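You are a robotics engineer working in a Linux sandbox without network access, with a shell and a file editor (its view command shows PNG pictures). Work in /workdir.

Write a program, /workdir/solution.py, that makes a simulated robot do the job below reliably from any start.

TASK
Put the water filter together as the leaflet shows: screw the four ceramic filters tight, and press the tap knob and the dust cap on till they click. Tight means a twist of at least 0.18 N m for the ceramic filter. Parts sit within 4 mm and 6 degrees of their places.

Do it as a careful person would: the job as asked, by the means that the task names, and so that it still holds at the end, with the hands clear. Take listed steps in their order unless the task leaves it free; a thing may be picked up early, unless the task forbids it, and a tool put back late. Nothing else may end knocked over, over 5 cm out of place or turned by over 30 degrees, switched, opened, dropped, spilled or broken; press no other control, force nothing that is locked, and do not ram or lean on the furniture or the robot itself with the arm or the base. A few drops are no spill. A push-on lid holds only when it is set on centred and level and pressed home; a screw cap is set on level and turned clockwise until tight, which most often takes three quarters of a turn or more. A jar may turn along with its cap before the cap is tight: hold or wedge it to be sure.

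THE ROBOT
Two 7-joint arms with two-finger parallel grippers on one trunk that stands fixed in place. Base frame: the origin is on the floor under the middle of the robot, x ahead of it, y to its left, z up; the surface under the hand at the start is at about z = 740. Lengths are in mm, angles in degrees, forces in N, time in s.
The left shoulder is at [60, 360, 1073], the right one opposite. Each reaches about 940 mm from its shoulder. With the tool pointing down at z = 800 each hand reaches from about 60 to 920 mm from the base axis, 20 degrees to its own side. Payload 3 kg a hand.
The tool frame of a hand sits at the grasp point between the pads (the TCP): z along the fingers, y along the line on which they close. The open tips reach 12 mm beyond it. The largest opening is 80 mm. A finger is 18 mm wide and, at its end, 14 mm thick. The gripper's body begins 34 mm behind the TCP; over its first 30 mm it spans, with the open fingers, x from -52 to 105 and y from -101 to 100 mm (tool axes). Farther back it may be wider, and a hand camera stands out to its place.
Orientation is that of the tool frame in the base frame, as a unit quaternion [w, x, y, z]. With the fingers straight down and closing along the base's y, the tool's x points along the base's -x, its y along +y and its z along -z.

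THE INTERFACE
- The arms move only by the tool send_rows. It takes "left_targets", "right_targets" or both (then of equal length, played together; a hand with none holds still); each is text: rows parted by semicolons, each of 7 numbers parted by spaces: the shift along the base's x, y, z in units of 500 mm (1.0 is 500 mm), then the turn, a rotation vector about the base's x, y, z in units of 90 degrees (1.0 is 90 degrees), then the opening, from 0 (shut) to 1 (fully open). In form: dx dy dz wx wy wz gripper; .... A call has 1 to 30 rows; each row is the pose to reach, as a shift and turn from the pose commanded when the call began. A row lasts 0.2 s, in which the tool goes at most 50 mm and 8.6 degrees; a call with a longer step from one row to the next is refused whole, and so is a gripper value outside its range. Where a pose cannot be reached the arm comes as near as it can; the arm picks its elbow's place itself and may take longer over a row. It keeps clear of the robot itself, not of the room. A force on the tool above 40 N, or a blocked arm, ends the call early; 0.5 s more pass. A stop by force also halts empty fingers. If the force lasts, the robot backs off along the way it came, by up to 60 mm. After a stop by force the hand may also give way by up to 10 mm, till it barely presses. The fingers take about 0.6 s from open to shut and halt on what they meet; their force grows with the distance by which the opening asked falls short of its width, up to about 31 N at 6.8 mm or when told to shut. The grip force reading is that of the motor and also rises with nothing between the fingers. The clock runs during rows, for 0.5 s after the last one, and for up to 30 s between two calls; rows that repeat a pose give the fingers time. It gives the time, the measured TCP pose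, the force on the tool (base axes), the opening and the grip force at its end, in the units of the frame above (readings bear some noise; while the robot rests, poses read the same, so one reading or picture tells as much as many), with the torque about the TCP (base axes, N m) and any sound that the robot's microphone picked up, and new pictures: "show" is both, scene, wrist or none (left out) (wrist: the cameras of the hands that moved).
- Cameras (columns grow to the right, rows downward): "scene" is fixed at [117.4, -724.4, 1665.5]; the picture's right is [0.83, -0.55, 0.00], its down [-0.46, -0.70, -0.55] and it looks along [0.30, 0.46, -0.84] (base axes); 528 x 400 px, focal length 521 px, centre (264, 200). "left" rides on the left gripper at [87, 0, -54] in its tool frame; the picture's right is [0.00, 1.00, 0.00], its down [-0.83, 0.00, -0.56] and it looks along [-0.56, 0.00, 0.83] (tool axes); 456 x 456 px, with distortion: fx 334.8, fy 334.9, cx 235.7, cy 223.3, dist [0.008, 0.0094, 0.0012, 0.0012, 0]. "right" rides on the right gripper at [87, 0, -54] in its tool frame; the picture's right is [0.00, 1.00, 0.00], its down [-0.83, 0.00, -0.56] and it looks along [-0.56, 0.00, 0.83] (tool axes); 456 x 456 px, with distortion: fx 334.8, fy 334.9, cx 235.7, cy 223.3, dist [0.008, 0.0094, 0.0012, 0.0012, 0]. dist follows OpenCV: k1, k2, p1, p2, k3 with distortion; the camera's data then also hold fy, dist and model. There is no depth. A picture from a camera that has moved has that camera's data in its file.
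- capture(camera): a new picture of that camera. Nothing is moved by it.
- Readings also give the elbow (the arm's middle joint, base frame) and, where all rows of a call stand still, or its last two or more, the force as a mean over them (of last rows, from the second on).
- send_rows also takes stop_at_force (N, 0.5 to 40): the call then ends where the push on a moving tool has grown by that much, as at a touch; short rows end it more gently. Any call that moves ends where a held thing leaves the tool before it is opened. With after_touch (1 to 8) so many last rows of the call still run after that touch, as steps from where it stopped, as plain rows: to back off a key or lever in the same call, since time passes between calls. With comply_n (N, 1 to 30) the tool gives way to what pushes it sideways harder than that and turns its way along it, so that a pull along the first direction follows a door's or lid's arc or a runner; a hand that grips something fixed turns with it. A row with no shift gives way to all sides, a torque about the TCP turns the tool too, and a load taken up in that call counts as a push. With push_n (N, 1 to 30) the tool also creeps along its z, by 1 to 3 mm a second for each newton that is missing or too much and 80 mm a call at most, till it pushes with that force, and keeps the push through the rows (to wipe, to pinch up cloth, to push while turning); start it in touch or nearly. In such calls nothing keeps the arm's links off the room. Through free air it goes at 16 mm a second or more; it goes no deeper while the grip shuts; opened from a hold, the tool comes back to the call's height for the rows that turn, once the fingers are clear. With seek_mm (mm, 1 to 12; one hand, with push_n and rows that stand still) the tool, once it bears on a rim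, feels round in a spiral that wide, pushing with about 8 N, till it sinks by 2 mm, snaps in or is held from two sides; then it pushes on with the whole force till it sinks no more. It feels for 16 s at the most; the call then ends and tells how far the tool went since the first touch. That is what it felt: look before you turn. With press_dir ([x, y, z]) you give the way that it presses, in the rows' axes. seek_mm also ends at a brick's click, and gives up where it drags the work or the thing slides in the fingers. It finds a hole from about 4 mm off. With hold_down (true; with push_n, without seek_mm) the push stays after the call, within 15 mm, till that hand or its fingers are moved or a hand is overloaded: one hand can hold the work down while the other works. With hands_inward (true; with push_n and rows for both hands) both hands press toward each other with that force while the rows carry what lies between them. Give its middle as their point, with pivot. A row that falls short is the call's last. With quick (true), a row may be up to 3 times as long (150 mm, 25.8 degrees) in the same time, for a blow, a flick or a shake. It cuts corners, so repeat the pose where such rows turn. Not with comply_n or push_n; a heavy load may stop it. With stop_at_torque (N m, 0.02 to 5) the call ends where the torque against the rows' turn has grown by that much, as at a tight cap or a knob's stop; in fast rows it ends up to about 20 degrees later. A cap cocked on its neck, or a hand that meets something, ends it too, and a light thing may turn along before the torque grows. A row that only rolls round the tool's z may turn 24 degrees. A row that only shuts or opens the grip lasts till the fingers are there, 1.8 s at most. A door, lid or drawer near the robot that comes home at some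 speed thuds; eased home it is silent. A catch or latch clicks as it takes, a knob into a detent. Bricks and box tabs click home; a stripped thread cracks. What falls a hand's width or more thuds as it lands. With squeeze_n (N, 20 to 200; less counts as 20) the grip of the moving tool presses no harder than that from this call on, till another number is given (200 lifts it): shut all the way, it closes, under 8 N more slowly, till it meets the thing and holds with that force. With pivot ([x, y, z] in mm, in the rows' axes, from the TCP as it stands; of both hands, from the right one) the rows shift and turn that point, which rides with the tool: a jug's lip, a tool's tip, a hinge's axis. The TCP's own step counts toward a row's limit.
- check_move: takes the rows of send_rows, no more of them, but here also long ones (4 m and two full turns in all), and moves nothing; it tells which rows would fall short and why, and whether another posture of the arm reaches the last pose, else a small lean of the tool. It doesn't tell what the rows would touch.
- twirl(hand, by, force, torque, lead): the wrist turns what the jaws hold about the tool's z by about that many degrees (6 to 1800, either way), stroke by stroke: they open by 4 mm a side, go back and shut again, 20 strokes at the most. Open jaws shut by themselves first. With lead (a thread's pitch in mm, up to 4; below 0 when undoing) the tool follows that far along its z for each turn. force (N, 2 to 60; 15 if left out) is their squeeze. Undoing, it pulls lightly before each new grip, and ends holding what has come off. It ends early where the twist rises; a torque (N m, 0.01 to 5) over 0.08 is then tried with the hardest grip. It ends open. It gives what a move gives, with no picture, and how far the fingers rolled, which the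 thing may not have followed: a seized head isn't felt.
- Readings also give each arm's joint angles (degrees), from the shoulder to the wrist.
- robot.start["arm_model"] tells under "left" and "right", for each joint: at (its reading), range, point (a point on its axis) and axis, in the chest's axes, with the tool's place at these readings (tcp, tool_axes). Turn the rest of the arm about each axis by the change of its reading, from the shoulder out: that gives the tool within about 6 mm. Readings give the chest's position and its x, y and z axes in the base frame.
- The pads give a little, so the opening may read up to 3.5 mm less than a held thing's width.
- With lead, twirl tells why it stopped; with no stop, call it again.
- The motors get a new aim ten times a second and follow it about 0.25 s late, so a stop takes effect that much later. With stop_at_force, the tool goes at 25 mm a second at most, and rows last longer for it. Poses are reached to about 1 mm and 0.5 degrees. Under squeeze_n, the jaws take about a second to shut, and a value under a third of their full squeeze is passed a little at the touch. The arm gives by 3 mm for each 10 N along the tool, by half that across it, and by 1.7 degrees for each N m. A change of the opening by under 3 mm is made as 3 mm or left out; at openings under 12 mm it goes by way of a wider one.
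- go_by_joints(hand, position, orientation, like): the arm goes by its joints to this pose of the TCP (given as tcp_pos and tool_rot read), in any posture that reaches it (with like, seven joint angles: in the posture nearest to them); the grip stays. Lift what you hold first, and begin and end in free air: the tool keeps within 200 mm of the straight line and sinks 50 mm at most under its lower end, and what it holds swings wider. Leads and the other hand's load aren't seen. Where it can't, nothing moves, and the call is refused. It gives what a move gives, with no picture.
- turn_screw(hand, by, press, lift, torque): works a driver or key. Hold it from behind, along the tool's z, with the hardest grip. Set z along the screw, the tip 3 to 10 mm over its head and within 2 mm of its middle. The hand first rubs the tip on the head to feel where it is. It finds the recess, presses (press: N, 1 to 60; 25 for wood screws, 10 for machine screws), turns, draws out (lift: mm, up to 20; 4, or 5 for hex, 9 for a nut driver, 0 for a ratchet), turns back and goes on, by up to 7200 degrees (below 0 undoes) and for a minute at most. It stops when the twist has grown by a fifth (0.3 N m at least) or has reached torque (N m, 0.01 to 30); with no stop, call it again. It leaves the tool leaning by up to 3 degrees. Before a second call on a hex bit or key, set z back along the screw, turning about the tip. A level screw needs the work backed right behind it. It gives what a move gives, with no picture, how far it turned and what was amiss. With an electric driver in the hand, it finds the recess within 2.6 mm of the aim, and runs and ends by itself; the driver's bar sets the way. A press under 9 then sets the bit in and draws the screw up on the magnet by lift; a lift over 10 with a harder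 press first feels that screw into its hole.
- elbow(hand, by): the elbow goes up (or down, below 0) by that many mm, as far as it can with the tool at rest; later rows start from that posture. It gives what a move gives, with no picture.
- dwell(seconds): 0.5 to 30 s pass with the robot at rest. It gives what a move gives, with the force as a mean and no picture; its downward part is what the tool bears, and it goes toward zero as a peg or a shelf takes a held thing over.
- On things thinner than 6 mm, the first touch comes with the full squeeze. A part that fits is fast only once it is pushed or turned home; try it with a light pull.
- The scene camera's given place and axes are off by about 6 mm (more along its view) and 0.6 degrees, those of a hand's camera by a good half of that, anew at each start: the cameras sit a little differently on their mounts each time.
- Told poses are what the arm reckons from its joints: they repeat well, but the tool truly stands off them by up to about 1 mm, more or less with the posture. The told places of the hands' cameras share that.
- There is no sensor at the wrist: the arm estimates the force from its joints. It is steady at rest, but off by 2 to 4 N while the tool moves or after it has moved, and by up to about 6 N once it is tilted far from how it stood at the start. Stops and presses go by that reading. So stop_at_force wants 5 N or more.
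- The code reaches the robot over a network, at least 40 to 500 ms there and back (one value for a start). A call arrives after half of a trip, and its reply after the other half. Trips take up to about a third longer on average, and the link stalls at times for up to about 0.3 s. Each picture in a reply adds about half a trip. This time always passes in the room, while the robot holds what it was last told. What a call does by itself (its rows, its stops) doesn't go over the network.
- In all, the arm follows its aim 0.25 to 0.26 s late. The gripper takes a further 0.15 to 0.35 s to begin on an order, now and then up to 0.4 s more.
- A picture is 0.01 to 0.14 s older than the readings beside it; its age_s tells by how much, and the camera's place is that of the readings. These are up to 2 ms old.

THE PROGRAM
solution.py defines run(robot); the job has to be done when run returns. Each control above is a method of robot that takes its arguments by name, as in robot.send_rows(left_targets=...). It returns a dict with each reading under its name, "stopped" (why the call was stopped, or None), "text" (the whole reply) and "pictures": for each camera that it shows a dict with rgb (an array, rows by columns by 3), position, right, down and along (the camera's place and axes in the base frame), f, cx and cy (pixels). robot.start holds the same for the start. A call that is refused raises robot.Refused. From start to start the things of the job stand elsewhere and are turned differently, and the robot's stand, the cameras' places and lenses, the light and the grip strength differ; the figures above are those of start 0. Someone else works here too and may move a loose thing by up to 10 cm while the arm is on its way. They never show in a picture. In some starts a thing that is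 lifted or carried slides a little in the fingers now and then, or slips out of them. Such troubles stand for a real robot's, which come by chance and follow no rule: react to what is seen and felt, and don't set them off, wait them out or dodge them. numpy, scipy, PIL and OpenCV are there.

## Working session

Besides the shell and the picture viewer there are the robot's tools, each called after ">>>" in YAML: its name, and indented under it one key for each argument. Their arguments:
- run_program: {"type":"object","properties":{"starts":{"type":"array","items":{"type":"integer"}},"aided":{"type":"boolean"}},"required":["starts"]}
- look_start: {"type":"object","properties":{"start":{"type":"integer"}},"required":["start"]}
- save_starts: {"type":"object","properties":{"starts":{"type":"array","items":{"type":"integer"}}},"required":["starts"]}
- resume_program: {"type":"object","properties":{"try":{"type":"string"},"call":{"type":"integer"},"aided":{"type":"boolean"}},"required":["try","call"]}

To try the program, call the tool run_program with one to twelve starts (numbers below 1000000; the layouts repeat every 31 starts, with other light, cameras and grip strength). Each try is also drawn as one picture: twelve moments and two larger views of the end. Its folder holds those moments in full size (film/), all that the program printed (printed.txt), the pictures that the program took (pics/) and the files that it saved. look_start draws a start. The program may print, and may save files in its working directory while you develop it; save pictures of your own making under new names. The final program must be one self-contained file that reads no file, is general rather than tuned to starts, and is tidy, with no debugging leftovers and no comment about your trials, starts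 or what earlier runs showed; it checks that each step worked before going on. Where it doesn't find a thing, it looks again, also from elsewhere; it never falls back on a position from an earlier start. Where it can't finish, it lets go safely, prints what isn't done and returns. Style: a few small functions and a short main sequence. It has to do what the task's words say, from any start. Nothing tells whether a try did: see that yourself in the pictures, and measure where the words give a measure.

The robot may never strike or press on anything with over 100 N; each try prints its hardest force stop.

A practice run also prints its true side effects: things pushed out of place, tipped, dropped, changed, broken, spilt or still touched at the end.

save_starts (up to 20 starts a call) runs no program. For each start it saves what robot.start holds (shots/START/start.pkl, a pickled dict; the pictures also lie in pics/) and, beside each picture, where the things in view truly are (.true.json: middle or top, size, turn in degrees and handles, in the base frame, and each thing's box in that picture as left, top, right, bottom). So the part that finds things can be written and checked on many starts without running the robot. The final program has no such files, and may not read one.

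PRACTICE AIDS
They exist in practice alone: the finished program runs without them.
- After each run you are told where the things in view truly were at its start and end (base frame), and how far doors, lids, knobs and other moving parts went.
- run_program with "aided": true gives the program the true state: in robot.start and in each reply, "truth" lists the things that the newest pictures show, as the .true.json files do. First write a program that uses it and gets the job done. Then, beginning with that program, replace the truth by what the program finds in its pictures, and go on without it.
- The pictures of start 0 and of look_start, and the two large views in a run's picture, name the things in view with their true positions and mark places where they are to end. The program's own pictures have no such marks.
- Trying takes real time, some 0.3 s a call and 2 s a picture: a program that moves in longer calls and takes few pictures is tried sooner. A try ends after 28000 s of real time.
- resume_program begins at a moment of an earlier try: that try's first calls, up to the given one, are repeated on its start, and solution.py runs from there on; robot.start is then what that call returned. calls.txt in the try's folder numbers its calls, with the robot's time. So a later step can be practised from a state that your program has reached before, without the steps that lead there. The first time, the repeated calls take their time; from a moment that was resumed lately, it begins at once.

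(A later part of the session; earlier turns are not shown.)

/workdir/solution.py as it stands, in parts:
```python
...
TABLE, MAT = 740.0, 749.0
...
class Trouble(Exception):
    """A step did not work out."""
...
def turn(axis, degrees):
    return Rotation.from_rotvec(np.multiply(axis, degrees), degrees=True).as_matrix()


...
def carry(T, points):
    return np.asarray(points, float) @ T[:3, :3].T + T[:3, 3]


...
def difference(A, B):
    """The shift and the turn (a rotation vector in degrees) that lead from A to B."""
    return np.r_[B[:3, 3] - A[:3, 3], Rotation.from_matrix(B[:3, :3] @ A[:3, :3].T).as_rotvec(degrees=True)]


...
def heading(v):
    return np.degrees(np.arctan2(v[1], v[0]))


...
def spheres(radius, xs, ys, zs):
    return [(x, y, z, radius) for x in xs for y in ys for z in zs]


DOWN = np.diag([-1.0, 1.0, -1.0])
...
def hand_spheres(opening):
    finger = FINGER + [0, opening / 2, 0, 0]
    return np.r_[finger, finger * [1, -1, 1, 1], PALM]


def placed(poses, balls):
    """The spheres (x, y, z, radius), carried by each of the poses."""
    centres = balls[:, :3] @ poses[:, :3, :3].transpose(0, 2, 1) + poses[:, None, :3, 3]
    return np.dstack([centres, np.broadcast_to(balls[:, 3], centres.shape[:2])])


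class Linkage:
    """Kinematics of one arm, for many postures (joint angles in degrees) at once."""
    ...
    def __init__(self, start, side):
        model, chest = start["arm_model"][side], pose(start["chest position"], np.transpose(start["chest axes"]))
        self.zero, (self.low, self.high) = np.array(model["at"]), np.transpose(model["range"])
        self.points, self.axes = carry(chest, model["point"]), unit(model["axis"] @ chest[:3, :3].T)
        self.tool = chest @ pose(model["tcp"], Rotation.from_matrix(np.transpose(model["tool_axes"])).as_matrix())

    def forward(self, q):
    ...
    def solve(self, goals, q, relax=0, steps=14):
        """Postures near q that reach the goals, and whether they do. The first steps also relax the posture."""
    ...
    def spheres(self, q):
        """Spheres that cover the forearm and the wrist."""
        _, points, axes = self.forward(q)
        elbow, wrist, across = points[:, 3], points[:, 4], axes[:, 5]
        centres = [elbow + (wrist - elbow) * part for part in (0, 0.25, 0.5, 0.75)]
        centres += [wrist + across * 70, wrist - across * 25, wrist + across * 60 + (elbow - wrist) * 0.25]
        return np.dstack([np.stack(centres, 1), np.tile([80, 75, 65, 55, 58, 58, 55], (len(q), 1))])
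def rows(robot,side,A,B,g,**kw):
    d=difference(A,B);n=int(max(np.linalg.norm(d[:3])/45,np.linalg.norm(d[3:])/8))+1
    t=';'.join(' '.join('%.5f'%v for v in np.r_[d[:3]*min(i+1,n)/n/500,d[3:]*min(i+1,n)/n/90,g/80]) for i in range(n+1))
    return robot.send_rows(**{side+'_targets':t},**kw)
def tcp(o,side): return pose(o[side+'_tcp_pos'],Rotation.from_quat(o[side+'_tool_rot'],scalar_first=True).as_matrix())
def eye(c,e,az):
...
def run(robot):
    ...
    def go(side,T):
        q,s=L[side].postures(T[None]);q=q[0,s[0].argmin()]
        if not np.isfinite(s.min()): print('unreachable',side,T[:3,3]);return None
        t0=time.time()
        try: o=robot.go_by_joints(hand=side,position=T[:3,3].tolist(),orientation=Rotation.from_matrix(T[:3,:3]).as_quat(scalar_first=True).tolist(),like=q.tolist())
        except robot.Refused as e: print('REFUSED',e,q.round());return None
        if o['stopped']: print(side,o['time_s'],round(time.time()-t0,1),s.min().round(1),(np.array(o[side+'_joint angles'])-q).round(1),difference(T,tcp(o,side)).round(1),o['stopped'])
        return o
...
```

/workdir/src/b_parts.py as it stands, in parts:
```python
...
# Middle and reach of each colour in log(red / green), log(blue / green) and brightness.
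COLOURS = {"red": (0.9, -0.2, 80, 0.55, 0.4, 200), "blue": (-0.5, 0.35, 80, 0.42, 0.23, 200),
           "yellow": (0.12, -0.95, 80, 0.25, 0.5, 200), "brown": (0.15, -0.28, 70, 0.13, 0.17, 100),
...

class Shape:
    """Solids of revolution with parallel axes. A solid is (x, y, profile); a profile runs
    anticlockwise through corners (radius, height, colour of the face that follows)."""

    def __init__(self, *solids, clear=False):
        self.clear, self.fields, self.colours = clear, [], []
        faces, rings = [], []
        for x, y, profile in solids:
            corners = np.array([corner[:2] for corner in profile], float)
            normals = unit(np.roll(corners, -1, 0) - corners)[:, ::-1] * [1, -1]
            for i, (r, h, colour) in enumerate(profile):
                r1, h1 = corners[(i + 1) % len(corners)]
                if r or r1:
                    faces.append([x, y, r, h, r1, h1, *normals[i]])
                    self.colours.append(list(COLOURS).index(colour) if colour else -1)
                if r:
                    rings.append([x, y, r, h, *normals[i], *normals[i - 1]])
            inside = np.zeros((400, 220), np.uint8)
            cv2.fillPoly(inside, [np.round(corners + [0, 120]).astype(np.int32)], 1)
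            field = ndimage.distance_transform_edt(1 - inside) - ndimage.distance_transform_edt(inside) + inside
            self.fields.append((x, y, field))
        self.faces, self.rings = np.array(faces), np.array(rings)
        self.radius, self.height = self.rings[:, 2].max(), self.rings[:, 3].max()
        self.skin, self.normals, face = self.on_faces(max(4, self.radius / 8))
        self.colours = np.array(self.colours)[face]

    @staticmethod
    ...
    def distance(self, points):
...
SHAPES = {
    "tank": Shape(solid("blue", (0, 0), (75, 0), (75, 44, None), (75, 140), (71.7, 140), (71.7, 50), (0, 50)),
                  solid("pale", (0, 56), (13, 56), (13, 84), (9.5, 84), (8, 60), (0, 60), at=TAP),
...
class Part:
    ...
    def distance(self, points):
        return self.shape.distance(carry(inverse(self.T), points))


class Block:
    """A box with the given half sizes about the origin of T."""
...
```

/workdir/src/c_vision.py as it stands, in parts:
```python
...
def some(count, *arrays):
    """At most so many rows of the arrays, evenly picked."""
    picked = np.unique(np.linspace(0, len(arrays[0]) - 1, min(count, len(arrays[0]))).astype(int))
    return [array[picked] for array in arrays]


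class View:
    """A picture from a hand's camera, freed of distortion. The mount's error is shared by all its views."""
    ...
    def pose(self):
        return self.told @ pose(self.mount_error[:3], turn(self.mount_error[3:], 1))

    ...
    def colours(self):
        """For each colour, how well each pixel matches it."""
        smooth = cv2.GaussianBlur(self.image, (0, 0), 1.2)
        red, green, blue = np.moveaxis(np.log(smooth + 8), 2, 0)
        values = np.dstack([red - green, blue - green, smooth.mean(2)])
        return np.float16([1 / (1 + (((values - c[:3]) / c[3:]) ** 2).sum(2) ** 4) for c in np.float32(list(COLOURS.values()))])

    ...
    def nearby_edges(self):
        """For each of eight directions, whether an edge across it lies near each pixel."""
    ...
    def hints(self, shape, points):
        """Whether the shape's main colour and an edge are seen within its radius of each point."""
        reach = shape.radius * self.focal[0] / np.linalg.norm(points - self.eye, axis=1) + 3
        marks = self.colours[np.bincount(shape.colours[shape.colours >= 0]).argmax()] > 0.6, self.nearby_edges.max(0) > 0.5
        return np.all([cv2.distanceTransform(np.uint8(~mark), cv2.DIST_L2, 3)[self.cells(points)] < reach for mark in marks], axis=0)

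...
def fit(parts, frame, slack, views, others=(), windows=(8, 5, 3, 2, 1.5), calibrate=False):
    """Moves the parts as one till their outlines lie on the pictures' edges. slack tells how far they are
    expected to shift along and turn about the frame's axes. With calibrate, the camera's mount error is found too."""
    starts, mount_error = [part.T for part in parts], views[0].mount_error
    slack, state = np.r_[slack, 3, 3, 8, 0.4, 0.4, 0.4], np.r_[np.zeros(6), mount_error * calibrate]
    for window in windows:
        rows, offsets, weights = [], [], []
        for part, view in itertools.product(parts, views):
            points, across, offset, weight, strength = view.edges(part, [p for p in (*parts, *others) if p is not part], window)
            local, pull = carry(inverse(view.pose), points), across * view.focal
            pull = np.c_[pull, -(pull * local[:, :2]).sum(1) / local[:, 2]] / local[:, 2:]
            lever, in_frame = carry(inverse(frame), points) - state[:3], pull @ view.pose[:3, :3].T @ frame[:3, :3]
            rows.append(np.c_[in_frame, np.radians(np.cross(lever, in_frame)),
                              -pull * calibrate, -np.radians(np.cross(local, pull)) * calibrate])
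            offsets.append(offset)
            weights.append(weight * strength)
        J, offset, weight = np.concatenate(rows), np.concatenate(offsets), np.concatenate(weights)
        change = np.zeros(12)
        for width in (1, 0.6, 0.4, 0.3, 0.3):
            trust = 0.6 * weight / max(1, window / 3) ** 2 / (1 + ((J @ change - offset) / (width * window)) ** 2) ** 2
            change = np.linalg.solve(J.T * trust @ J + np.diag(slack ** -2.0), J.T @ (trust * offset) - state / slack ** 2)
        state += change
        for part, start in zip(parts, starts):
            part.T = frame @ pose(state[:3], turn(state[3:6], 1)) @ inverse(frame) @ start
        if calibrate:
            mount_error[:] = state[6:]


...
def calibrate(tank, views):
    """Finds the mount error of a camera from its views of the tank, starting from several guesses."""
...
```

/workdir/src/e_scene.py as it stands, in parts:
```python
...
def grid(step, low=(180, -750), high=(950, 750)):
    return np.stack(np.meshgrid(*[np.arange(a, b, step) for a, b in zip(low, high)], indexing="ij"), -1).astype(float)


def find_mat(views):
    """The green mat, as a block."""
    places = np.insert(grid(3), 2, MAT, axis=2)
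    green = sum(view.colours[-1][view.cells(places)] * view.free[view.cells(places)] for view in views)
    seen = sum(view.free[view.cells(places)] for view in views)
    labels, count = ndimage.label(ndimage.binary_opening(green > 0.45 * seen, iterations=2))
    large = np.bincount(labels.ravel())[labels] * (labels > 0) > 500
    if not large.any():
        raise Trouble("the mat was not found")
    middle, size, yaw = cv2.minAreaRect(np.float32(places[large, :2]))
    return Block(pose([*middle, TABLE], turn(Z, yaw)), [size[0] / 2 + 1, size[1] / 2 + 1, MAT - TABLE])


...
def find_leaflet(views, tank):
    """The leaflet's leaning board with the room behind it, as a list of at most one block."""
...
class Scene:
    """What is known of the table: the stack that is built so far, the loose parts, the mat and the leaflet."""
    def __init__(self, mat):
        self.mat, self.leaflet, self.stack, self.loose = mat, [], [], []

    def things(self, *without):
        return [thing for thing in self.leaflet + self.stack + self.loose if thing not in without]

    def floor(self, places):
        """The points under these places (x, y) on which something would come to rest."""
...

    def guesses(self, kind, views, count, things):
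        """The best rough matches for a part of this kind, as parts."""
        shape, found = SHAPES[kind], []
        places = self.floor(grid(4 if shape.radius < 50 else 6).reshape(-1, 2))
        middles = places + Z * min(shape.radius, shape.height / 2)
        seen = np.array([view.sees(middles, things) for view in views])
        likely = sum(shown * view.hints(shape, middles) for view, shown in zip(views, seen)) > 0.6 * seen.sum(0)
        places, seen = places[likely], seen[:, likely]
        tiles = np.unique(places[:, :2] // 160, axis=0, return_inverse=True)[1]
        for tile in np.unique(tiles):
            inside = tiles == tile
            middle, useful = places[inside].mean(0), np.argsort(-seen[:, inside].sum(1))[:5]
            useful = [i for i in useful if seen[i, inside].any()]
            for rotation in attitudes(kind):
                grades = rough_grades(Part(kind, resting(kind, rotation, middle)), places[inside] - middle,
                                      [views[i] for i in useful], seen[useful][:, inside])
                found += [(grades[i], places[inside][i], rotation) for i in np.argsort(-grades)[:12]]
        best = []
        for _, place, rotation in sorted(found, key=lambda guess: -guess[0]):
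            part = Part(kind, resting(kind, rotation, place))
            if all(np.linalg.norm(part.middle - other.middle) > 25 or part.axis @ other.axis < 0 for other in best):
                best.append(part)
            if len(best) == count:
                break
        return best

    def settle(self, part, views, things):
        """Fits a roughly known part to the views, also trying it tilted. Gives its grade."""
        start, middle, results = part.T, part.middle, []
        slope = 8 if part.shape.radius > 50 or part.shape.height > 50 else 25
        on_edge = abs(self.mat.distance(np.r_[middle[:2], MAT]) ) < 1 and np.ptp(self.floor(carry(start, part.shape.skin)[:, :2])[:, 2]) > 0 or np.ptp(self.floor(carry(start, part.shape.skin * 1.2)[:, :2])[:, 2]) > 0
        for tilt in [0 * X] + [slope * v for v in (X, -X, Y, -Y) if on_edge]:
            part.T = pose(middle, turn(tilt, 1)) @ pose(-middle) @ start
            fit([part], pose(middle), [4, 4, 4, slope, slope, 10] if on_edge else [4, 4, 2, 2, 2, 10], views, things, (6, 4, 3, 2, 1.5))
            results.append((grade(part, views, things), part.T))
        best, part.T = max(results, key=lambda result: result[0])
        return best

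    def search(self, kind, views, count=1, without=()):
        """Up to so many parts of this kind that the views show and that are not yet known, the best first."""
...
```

View /workdir/tmp/a.png

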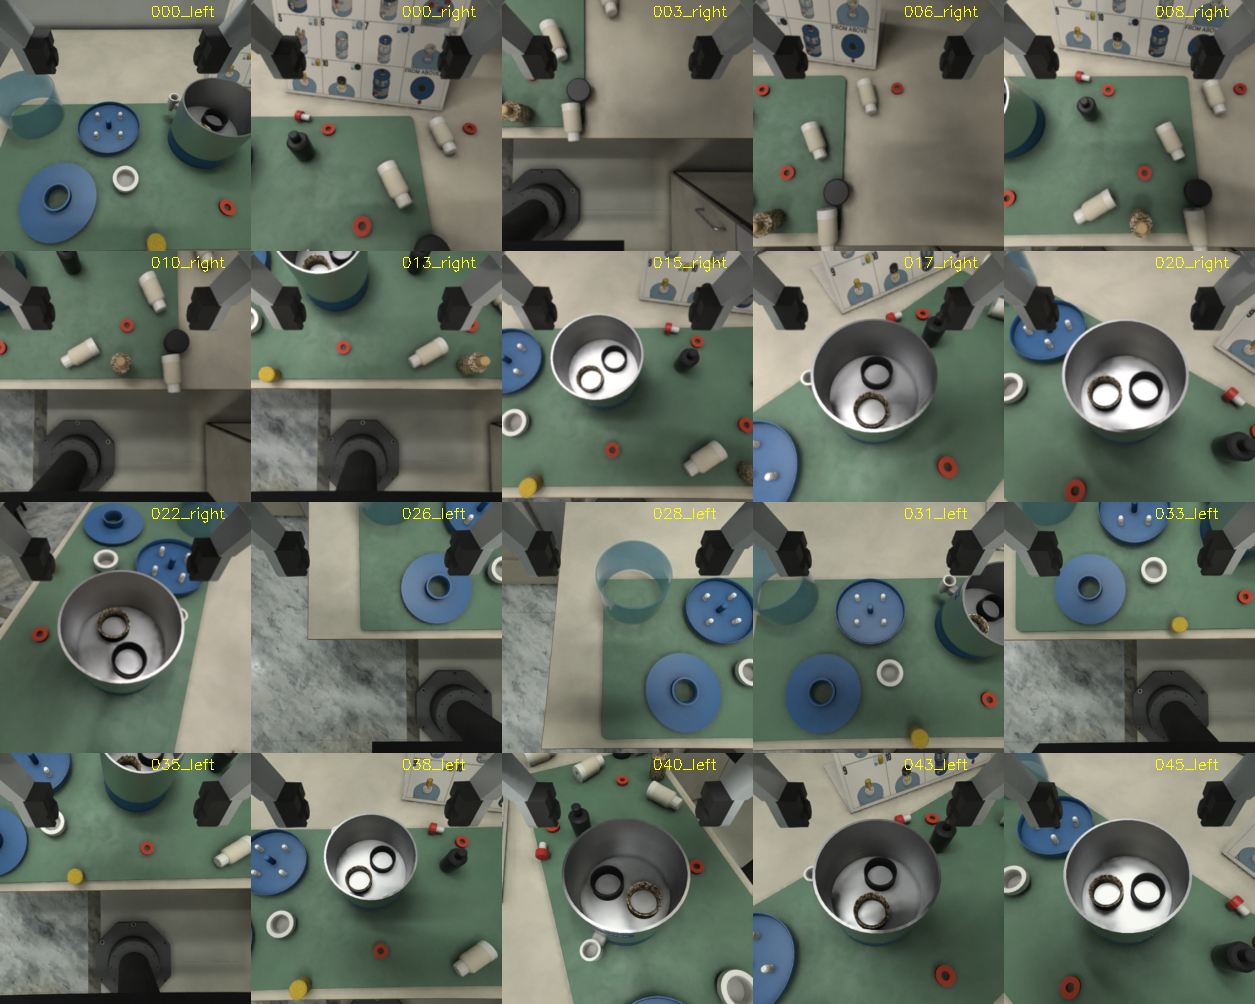

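```bash
cd /workdir; python3 - <<'EOF'
import pickle,numpy as np
s=pickle.load(open('shots/0/start.pkl','rb'))
print(s['arm_model']['right']['range'], list(s.keys()))
s=open('/workdir/src/c_vision.py').read()
s=s.replace('''        marks = self.colours[np.bincount(shape.colours[shape.colours >= 0]).argmax()] > 0.6, self.nearby_edges.max(0) > 0.5
''','''        marks = self.colours[shape.telling].max(0) > 0.6, self.nearby_edges.max(0) > 0.5
''').replace("Whether the shape's main colour and an edge","Whether a telling colour of the shape and an edge")
open('/workdir/src/c_vision.py','w').write(s)
b=open('/workdir/src/b_parts.py').read()
b=b.replace('''        self.colours = np.array(self.colours)[face]
''','''        self.telling = list(set(self.colours) - {-1, 0}) or [0]
        self.colours = np.array(self.colours)[face]
''')
i=b.index('COLOURS = {');j=b.index('class Shape')
b=b[:i]+'''COLOURS = {"pale": (0.01, -0.07, 190, 0.13, 0.16, 130), "black": (-0.02, -0.03, 20, 0.17, 0.17, 50),
           "red": (0.9, -0.2, 80, 0.55, 0.4, 200), "blue": (-0.5, 0.35, 80, 0.42, 0.23, 200),
           "yellow": (0.12, -0.95, 80, 0.25, 0.5, 200), "brown": (0.15, -0.28, 70, 0.13, 0.17, 100),
           "tint": (-0.26, 0.05, 110, 0.19, 0.12, 200), "green": (-0.25, -0.18, 80, 0.16, 0.13, 200)}


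'''+b[j:]
b=b.replace('(75, 140), (71.7, 140), (71.7, 50), (0, 50))','(75, 140), (71.7, 140), (71.7, 50, "pale"), (0, 50))')
open('/workdir/src/b_parts.py','w').write(b)
e=open('/workdir/src/e_scene.py').read()
e=e.replace('''        places = self.floor(grid(4 if shape.radius < 50 else 6).reshape(-1, 2))
''','''        places = self.floor(grid(4 if shape.radius < 50 else 6).reshape(-1, 2))
        places = places[np.all(np.abs(places - self.mat.T[:3, 3])[:, :2] < self.reach, axis=1)]
''').replace('''        self.mat, self.leaflet, self.stack, self.loose = mat, [], [], []
''','''        self.mat, self.leaflet, self.stack, self.loose = mat, [], [], []
        self.reach = np.abs(mat.T[:2, :3]) @ mat.half + (70, 260)
''')
i=e.index("        on_edge = ");j=e.index("        for tilt in")
e=e[:i]+"        on_edge = np.ptp(self.floor((middle + 1.2 * (carry(start, part.shape.skin) - middle))[:, :2])[:, 2]) > 0\n"+e[j:]
e=e.replace('''    def guesses(self''','''    def gaps(self, balls, things):
        """The distance of each sphere (x, y, z, radius) from the nearest of the things."""
        found = np.full(balls.shape[:-1], 99.0)
        for thing in things:
            found = np.minimum(found, thing.distance(balls[..., :3]) - balls[..., 3])
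        return found

    def guesses(self''')
e=e.replace('''        self.reach =''','''        self.ground = [mat, Block(pose([*mat.T[:2, 3], TABLE - 50]), [2000, 2000, 50])]
        self.reach =''')
open('/workdir/src/e_scene.py','w').write(e)
EOF
cat > src/f_hand.py <<'EOF'

TRUNK = Block(pose([0, 0, 1000]), [130, 200, 600])


def crowding(gaps, least, easy):
    """A cost that is nothing for gaps above easy and endless for those under least."""
    return np.where(gaps < least, np.inf, 6 * (np.maximum(easy - gaps, 0) / (easy - least)) ** 2)


class Arm:
    """One arm with its hand and camera. While it holds a part, grasp is that part's pose in the tool frame."""

    def __init__(self, robot, side):
        self.robot, self.side, self.sign = robot, side, 1 if side == "left" else -1
        self.linkage, self.mount_error, self.asked = Linkage(robot.start, side), np.zeros(6), 80
        self.scene = self.other = self.held = self.grasp = None
        self.note(robot.start)

    def note(self, reply):
        side = self.side
        self.tool = pose(reply[side + "_tcp_pos"], Rotation.from_quat(np.roll(reply[side + "_tool_rot"], -1)).as_matrix())
        self.q, self.opening = np.array(reply[side + "_joint angles"]), reply[side + "_opening"]
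        if self.held:
            self.held.T = self.tool @ self.grasp
        return reply

    def call(self, control, **arguments):
        try:
            return self.note(getattr(self.robot, control)(**arguments))
        except self.robot.Refused as refusal:
            raise Trouble(f"the {self.side} arm refused: {refusal}") from None

    def rows(self, changes, **options):
        text = ";".join(" ".join(f"{value:.5f}" for value in (*change / np.repeat([500, 90], 3), self.asked / 80)) for change in changes)
        return self.call("send_rows", **{self.side + "_targets": text}, **options)

    def slide(self, goal, step=25, **options):
        """Moves the tool straight to the goal, by at most step in each row."""
        change = difference(self.tool, goal)
        count = min(int(max(np.linalg.norm(change[:3]) / step, np.linalg.norm(change[3:]) / 6)) + 1, 30)
        return self.rows(np.outer(np.arange(1, count + 1) / count, change), **options)

    def grip(self, opening, **options):
        self.asked = opening
        return self.rows(np.zeros((3, 6)), **options)

    def view(self):
        return View(self.robot.capture(camera=self.side)["pictures"][self.side], self.mount_error, self.tool, self.opening)

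    def load(self):
        """Spheres in the tool frame that cover the hand and what it holds."""
        skin = carry(self.grasp, some(150, self.held.shape.skin)[0]) if self.held else np.zeros((0, 3))
        return np.r_[hand_spheres(self.opening), np.insert(skin, 3, 2, axis=1)]

    def body_gaps(self, q):
        """For each posture, how far the forearm keeps from the room and from the other arm."""
        balls = self.linkage.spheres(q)
        other = np.r_[self.other.linkage.spheres(self.other.q[None])[0], (*carry(self.other.tool, [0, 0, -60]), 125)]
        apart = np.linalg.norm(balls[:, :, None, :3] - other[:, :3], axis=3) - balls[:, :, None, 3] - other[:, 3]
        return np.minimum(self.scene.gaps(balls, self.scene.things() + self.scene.ground).min(1), apart.min((1, 2)))

    def best_of(self, goals, costs, way=np.zeros(3)):
        """Of the tool poses, the cheapest that the arm reaches, also when shifted by its way: (cost, index, posture)."""
        order = np.argsort(costs)[:min(np.isfinite(costs).sum(), 90)]
        if not len(order):
            return np.inf, None, None
        postures, strain = self.linkage.postures(goals[order])
        index, variant = np.nonzero(np.isfinite(strain))
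        if not len(index):
            return np.inf, None, None
        q, shifted = postures[index, variant], goals[order[index]].copy()
        shifted[:, :3, 3] += np.broadcast_to(way, (len(goals), 3))[order[index]]
        q_shifted, reached = self.linkage.solve(shifted, q)
        total = (costs[order[index]] + np.maximum(strain[index, variant], self.linkage.strain(q_shifted))
                 + crowding(self.body_gaps(q), 5, 40) + np.abs(q - self.q).sum(1) / 400 + np.where(reached, 0, np.inf))
        best = total.argmin()
        return total[best], order[index[best]], q_shifted[best]

    def route_cost(self, route):
        """Grows with the length of a way through these postures, the more where it runs low or near things."""
        q = np.concatenate([np.linspace(a, b, int(np.abs(b - a).max() / 2) + 2) for a, b in zip(route, route[1:])])
        tools = self.linkage.forward(q)[0]
        balls = placed(tools, self.load())
        gaps = np.minimum(self.scene.gaps(balls, self.scene.things() + self.scene.ground + [TRUNK]).min(1), self.body_gaps(q))
        if gaps.min() < min(8, gaps[0] - 1, gaps[-1] - 1):
            return np.inf
        steps = np.diff(balls[:, :, :3], axis=0)
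        low = np.maximum(MAT + 130 - balls[1:, :, 2].min(1), 0) / 20
        return (np.linalg.norm(steps, axis=2).max(1) * (1 + (np.maximum(50 - gaps[1:], 0) / 12) ** 2)
                + np.linalg.norm(steps[:, :, :2], axis=2).max(1) * low).sum() + 60 * len(route)

    def travel(self, goal, q):
        """Takes the tool to the goal, in about that posture, over whatever is in the way."""
        ends = np.repeat([self.q, (self.q + q) / 2, q], 4, axis=0)
        raised = self.linkage.forward(ends)[0]
        raised[:, 2, 3] += np.tile([40, 110, 200, 320], 3)
        starts, middles, finishes = self.linkage.solve(raised, ends)[0].reshape(3, 4, 7)
        routes = [[self.q, *a, *b, q] for a in ([], *starts[:, None]) for b in ([], *finishes[:, None])]
        routes += [[self.q, a, middle, b, q] for a, b in zip(starts[1:], finishes[1:]) for middle in middles[1:]]
        costs = [self.route_cost(route) for route in routes]
        if not np.isfinite(min(costs)):
            raise Trouble(f"the {self.side} arm finds no free way")
        route = routes[np.argmin(costs)]
        stops = np.concatenate([np.linspace(a, b, int(np.abs(b - a).max() / 60) + 2)[1:] for a, b in zip(route, route[1:])])
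        for tool, posture in zip([*self.linkage.forward(stops)[0][:-1], goal], stops):
            reply = self.call("go_by_joints", hand=self.side, position=tool[:3, 3].tolist(), like=posture.tolist(),
                              orientation=np.roll(Rotation.from_matrix(tool[:3, :3]).as_quat(), 1).tolist())
            if reply["stopped"]:
                raise Trouble(f"the {self.side} arm was stopped: {reply['stopped']}")

    def go_near(self, goals, costs):
        """Travels to the cheapest of the tool poses that is in free air."""
        gaps = self.scene.gaps(placed(goals, self.load()), self.scene.things() + self.scene.ground + [TRUNK]).min(1)
        cost, index, q = self.best_of(goals, costs + crowding(gaps, 15, 50))
        if not np.isfinite(cost):
            raise Trouble(f"the {self.side} arm cannot get there")
        self.travel(goals[index], q)

    def look_at(self, point, distance, azimuth=0, elevation=70):
        """A view of the point from about that distance, looking along about that direction."""
        changes = np.array(list(itertools.product((0, 40, 100), (0, -15, 15, -35, 35, -60, 60), (0, -10, 10, -20, -30))))
        goals = []
        for far, aside, down in changes + (distance, azimuth, elevation):
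            looking, hand = turn(Z, aside) @ turn(Y, down) @ X, turn(Z, aside) @ turn(Y, down - 56) @ DOWN
            goals.append(pose(point - far * looking - hand @ [87, 0, -54], hand))
        self.go_near(np.array(goals), np.abs(changes) @ [0.04, 0.08, 0.15])
        return self.view()

    def park(self):
        """Goes out of the other arm's way, unless it is there."""
        goal = pose([330, 480 * self.sign, 1200], turn(Z, 20 * self.sign) @ DOWN)
        if np.linalg.norm(self.tool[:3, 3] - goal[:3, 3]) > 20:
            self.go_near(goal[None], np.zeros(1))
EOF
cat > src/g_survey.py <<'EOF'

# ---------------------------------------------------------------- finding things

COUNTS = {"plate": 1, "lid": 1, "clear": 1, "filter": 4, "black": 1, "beige": 1, "cap": 1, "cup": 1, "plug": 1, "knob": 1, "washer": 4}


def look_round(arm, aims):
    """The views that the arm gets of the aims, each (point, distance, azimuth, elevation)."""
    arm.other.park()
    views = []
    for aim in aims:
        try:
            views.append(arm.look_at(*aim))
        except Trouble as trouble:
            print("no view:", trouble)
    return views


def survey(arms):
    """Finds the mat, the leaflet and all parts, and calibrates the hands' cameras on the tank."""
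    scene = Scene(Block(pose([550, 0, TABLE]), [350, 700, 1]))
    scene.leaflet = [Block(pose([600, 0, TABLE]), [400, 800, 200])]
    for arm in arms:
        arm.scene = scene
    views = [view for arm in arms for view in look_round(arm, [([540, 260 * arm.sign, MAT], 540, 0, 75)])]
    mat = find_mat(views)
    scene.__init__(mat)
    scene.leaflet = [Block(pose([600, 0, TABLE]), [400, 800, 200])]
    for arm in arms[::-1]:
        aims = [(mat.T[:3, 3] + (x, y * arm.sign, 0), 400, azimuth * arm.sign, elevation)
                for x, y, azimuth, elevation in ((0, 480, 0, 80), (30, 430, 25, 62), (-20, 270, 0, 85), (30, 200, -25, 62), (0, 50, 0, 80))]
        views += look_round(arm, aims)
    scene.leaflet = []
    tanks = scene.search("tank", views)
    scene.stack = tanks
    tank = tanks[0]
    tank.T = pose([*tank.T[:2, 3], MAT], turn(Z, heading(tank.T[:, 0])))
    scene.leaflet = find_leaflet(views, tank)
    for arm in arms:
        close = look_round(arm, [(tank.middle + 20 * Z, 250, azimuth - 35 * arm.sign, elevation) for azimuth, elevation in ((-80, 66), (0, 50), (80, 66), (0, 85))])
        print(arm.side, "calibration", calibrate(tank, close), arm.mount_error.round(2))
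        views += close
    return scene, views
EOF
cat > tmp/dev_survey.py <<'EOF'

def run(robot):
    import pickle,time
    arms = Arm(robot,'right'), Arm(robot,'left')
    arms[0].other, arms[1].other = arms[1], arms[0]
    shots=[];truth={}
    def note(o):
        for t in o.get('truth',[]): truth[(t['name'],tuple(t['centre']))]=t
    note(robot.start)
    def view(self):
        c=robot.capture(camera=self.side);note(c);p=c['pictures'][self.side]
        shots.append(dict(side=self.side,pic=p,tool=self.tool,opening=self.opening))
        return View(p,self.mount_error,self.tool,self.opening)
    Arm.view=view
    t0=time.time()
    try: survey(arms)
    finally: pickle.dump(dict(shots=shots,truth=list(truth.values())),open('survey.pkl','wb'))
    print(len(shots),time.time()-t0)
EOF
cat src/[a-g]_*.py tmp/dev_survey.py > solution.py; python3 -c "import solution"
```

```text
[[-164.0, 164.0], [-99.0, 99.0], [-164.0, 164.0], [6.0, 174.0], [-164.0, 164.0], [-33.0, 179.0], [-209.0, 119.0]] ['stopped', 'text', 'time_s', 'left_tcp_pos', 'left_tool_rot', 'left_contact_force', 'left_torque', 'left_opening', 'left_grip_force', 'left_joint angles', 'left_elbow', 'right_tcp_pos', 'right_tool_rot', 'right_contact_force', 'right_torque', 'right_opening', 'right_grip_force', 'right_joint angles', 'right_elbow', 'chest position', 'chest axes', 'pictures', 'arm_model']
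```

>>> run_program:
  starts: [61]
  aided: true

```text
start 61: the program crashed; ended at 0 s after 0 calls; force stops 0; side effects: none; picture: runs/008_start61/film.png
truly, at the start (base frame, mm): steel filter tank middle [692.0, 36.0, 819.0], turned 132.0 degrees; black cartridge middle [708.0, -158.0, 789.0], turned -118.0 degrees; beige cartridge middle [480.0, -269.0, 789.0], turned 81.0 degrees; blue filter plate middle [715.0, 250.0, 769.0], turned -89.0 degrees; red rubber washer middle [571.0, -282.0, 753.0], turned 32.0 degrees; red rubber washer middle [519.0, 4.0, 753.0], turned -31.0 degrees; red rubber washer middle [768.0, -198.0, 753.0], turned 71.0 degrees; red rubber washer middle [777.0, -528.0, 744.0], turned 131.0 degrees; clear upper tank middle [760.0, 452.0, 798.0], turned 49.0 degrees; blue filter lid middle [538.0, 349.0, 762.0], turned -89.0 degrees; white filler cup middle [574.0, 210.0, 762.0], turned 165.0 degrees; yellow felt plug middle [456.0, 159.0, 766.0], turned 111.0 degrees; red tap knob middle [799.0, -136.0, 762.0], turned -14.0 degrees; ceramic filter middle [503.0, -179.0, 767.0], turned -150.0 degrees; ceramic filter middle [637.0, -341.0, 768.0], turned -67.0 degrees; ceramic filter middle [747.0, -456.0, 759.0], turned 102.0 degrees
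truly, at the end (base frame, mm): steel filter tank middle [692.0, 36.0, 819.0], turned 132.0 degrees; black cartridge middle [708.0, -158.0, 789.0], turned -118.0 degrees; beige cartridge middle [480.0, -269.0, 789.0], turned 81.0 degrees; blue filter plate middle [715.0, 250.0, 769.0], turned -89.0 degrees; red rubber washer middle [571.0, -282.0, 753.0], turned 32.0 degrees; red rubber washer middle [519.0, 4.0, 753.0], turned -31.0 degrees; red rubber washer middle [768.0, -198.0, 753.0], turned 71.0 degrees; red rubber washer middle [777.0, -528.0, 744.0], turned 131.0 degrees; clear upper tank middle [760.0, 452.0, 798.0], turned 49.0 degrees; blue filter lid middle [538.0, 349.0, 762.0], turned -89.0 degrees; white filler cup middle [574.0, 210.0, 762.0], turned 165.0 degrees; yellow felt plug middle [456.0, 159.0, 766.0], turned 111.0 degrees; red tap knob middle [799.0, -136.0, 762.0], turned -14.0 degrees; ceramic filter middle [503.0, -179.0, 767.0], turned -150.0 degrees; ceramic filter middle [637.0, -341.0, 768.0], turned -67.0 degrees; ceramic filter middle [747.0, -456.0, 759.0], turned 102.0 degrees
Traceback (most recent call last):
  File "solution.py", line 867, in run
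    try: survey(arms)
         ~~~~~~^^^^^^
  File "solution.py", line 833, in survey
    views = [view for arm in arms for view in look_round(arm, [([540, 260 * arm.sign, MAT], 540, 0, 75)])]
                                              ~~~~~~~~~~^^^^^^^^^^^^^^^^^^^^^^^^^^^^^^^^^^^^^^^^^^^^^^^^^
  File "solution.py", line 817, in look_round
    arm.other.park()
    ~~~~~~~~~~~~~~^^
  File "solution.py", line 808, in park
    self.go_near(goal[None], np.zeros(1))
    ~~~~~~~~~~~~^^^^^^^^^^^^^^^^^^^^^^^^^
  File "solution.py", line 789, in go_near
    cost, index, q = self.best_of(goals, costs + crowding(gaps, 15, 50))
                     ~~~~~~~~~~~~^^^^^^^^^^^^^^^^^^^^^^^^^^^^^^^^^^^^^^^
  File "solution.py", line 750, in best_of
    + crowding(self.body_gaps(q), 5, 40) + np.abs(q - self.q).sum(1) / 400 + np.where(reached, 0, np.inf))
               ~~~~~~~~~~~~~~^^^
  File "solution.py", line 733, in body_gaps
    other = np.r_[self.other.linkage.spheres(self.other.q[None])[0], (*carry(self.other.tool, [0, 0, -60]), 125)]
            ~~~~~^^^^^^^^^^^^^^^^^^^^^^^^^^^^^^^^^^^^^^^^^^^^^^^^^^^^^^^^^^^^^^^^^^^^^^^^^^^^^^^^^^^^^^^^^^^^^^^^
ValueError: all the input arrays must have same number of dimensions, but the array at index 0 has 2 dimension(s) and the array at index 1 has 1 dimension(s)
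```

```bash
cd /workdir; sed -i 's/(\*carry(self.other.tool, \[0, 0, -60\]), 125)\]/[(*carry(self.other.tool, [0, 0, -60]), 125)]]/' src/f_hand.py
cat > tmp/mock.py <<'EOF'
import sys,pickle,glob,json,copy
import numpy as np
from scipy.spatial.transform import Rotation
class Mock:
    class Refused(Exception): pass
    def __init__(s,G,layout):
        s.G=G;s.start=pickle.load(open(f'/workdir/shots/{layout}/start.pkl','rb'));s.o={k:v for k,v in s.start.items()};s.n=0
        s.L={h:G['Linkage'](s.start,h) for h in('left','right')};s.width={'left':0,'right':0}
    def T(s,h): return s.G['pose'](s.o[h+'_tcp_pos'],Rotation.from_quat(s.o[h+'_tool_rot'],scalar_first=True).as_matrix())
    def set(s,h,T,q):
        q,ok=s.L[h].solve(T[None],np.array([q],float))
        if not ok[0]: print('   mock: unreachable',h,T[:3,3].round(),q.round())
        s.o[h+'_tcp_pos']=T[:3,3].tolist();s.o[h+'_tool_rot']=Rotation.from_matrix(T[:3,:3]).as_quat(scalar_first=True).tolist();s.o[h+'_joint angles']=q[0].tolist()
    def go_by_joints(s,hand,position,orientation,like):
        s.n+=1;s.set(hand,s.G['pose'](position,Rotation.from_quat(orientation,scalar_first=True).as_matrix()),like);return dict(s.o)
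    def send_rows(s,**k):
        s.n+=1
        for h in('left','right'):
            if h+'_targets' in k:
                R=np.array([[float(x) for x in r.split()] for r in k[h+'_targets'].split(';')]);r=R[-1]
                D=np.diff(np.r_[np.zeros((1,7)),R],axis=0)
                if len(R)>30 or np.linalg.norm(D[:,:3],axis=1).max()*500>50 or np.linalg.norm(D[:,3:6],axis=1).max()*90>8.6: raise s.Refused('rows')
                s.set(h,s.G['moved'](s.T(h),r[:3]*500,r[3:6]*90),s.o[h+'_joint angles']);s.o[h+'_opening']=max(r[6]*80,s.width[h])
        return dict(s.o)
    def capture(s,camera):
        p=dict(s.start['pictures'][camera]);return dict(pictures={camera:p})
EOF
cat src/[a-g]_*.py tmp/dev_survey.py > solution.py; cd tmp; python3 - <<'EOF' 2>&1 | tail -8
import runpy
from mock import *
G=runpy.run_path('../solution.py')
G['run'](Mock(G,30))
EOF
```

```text
right calibration 0.7471417902295366 [ 0.84  0.26 -3.59 -0.02  0.14  0.04]
left calibration 0.7275808611176857 [ 0.38 -1.12 -2.62 -0.2  -0.02  0.03]
20 25.313863039016724
```

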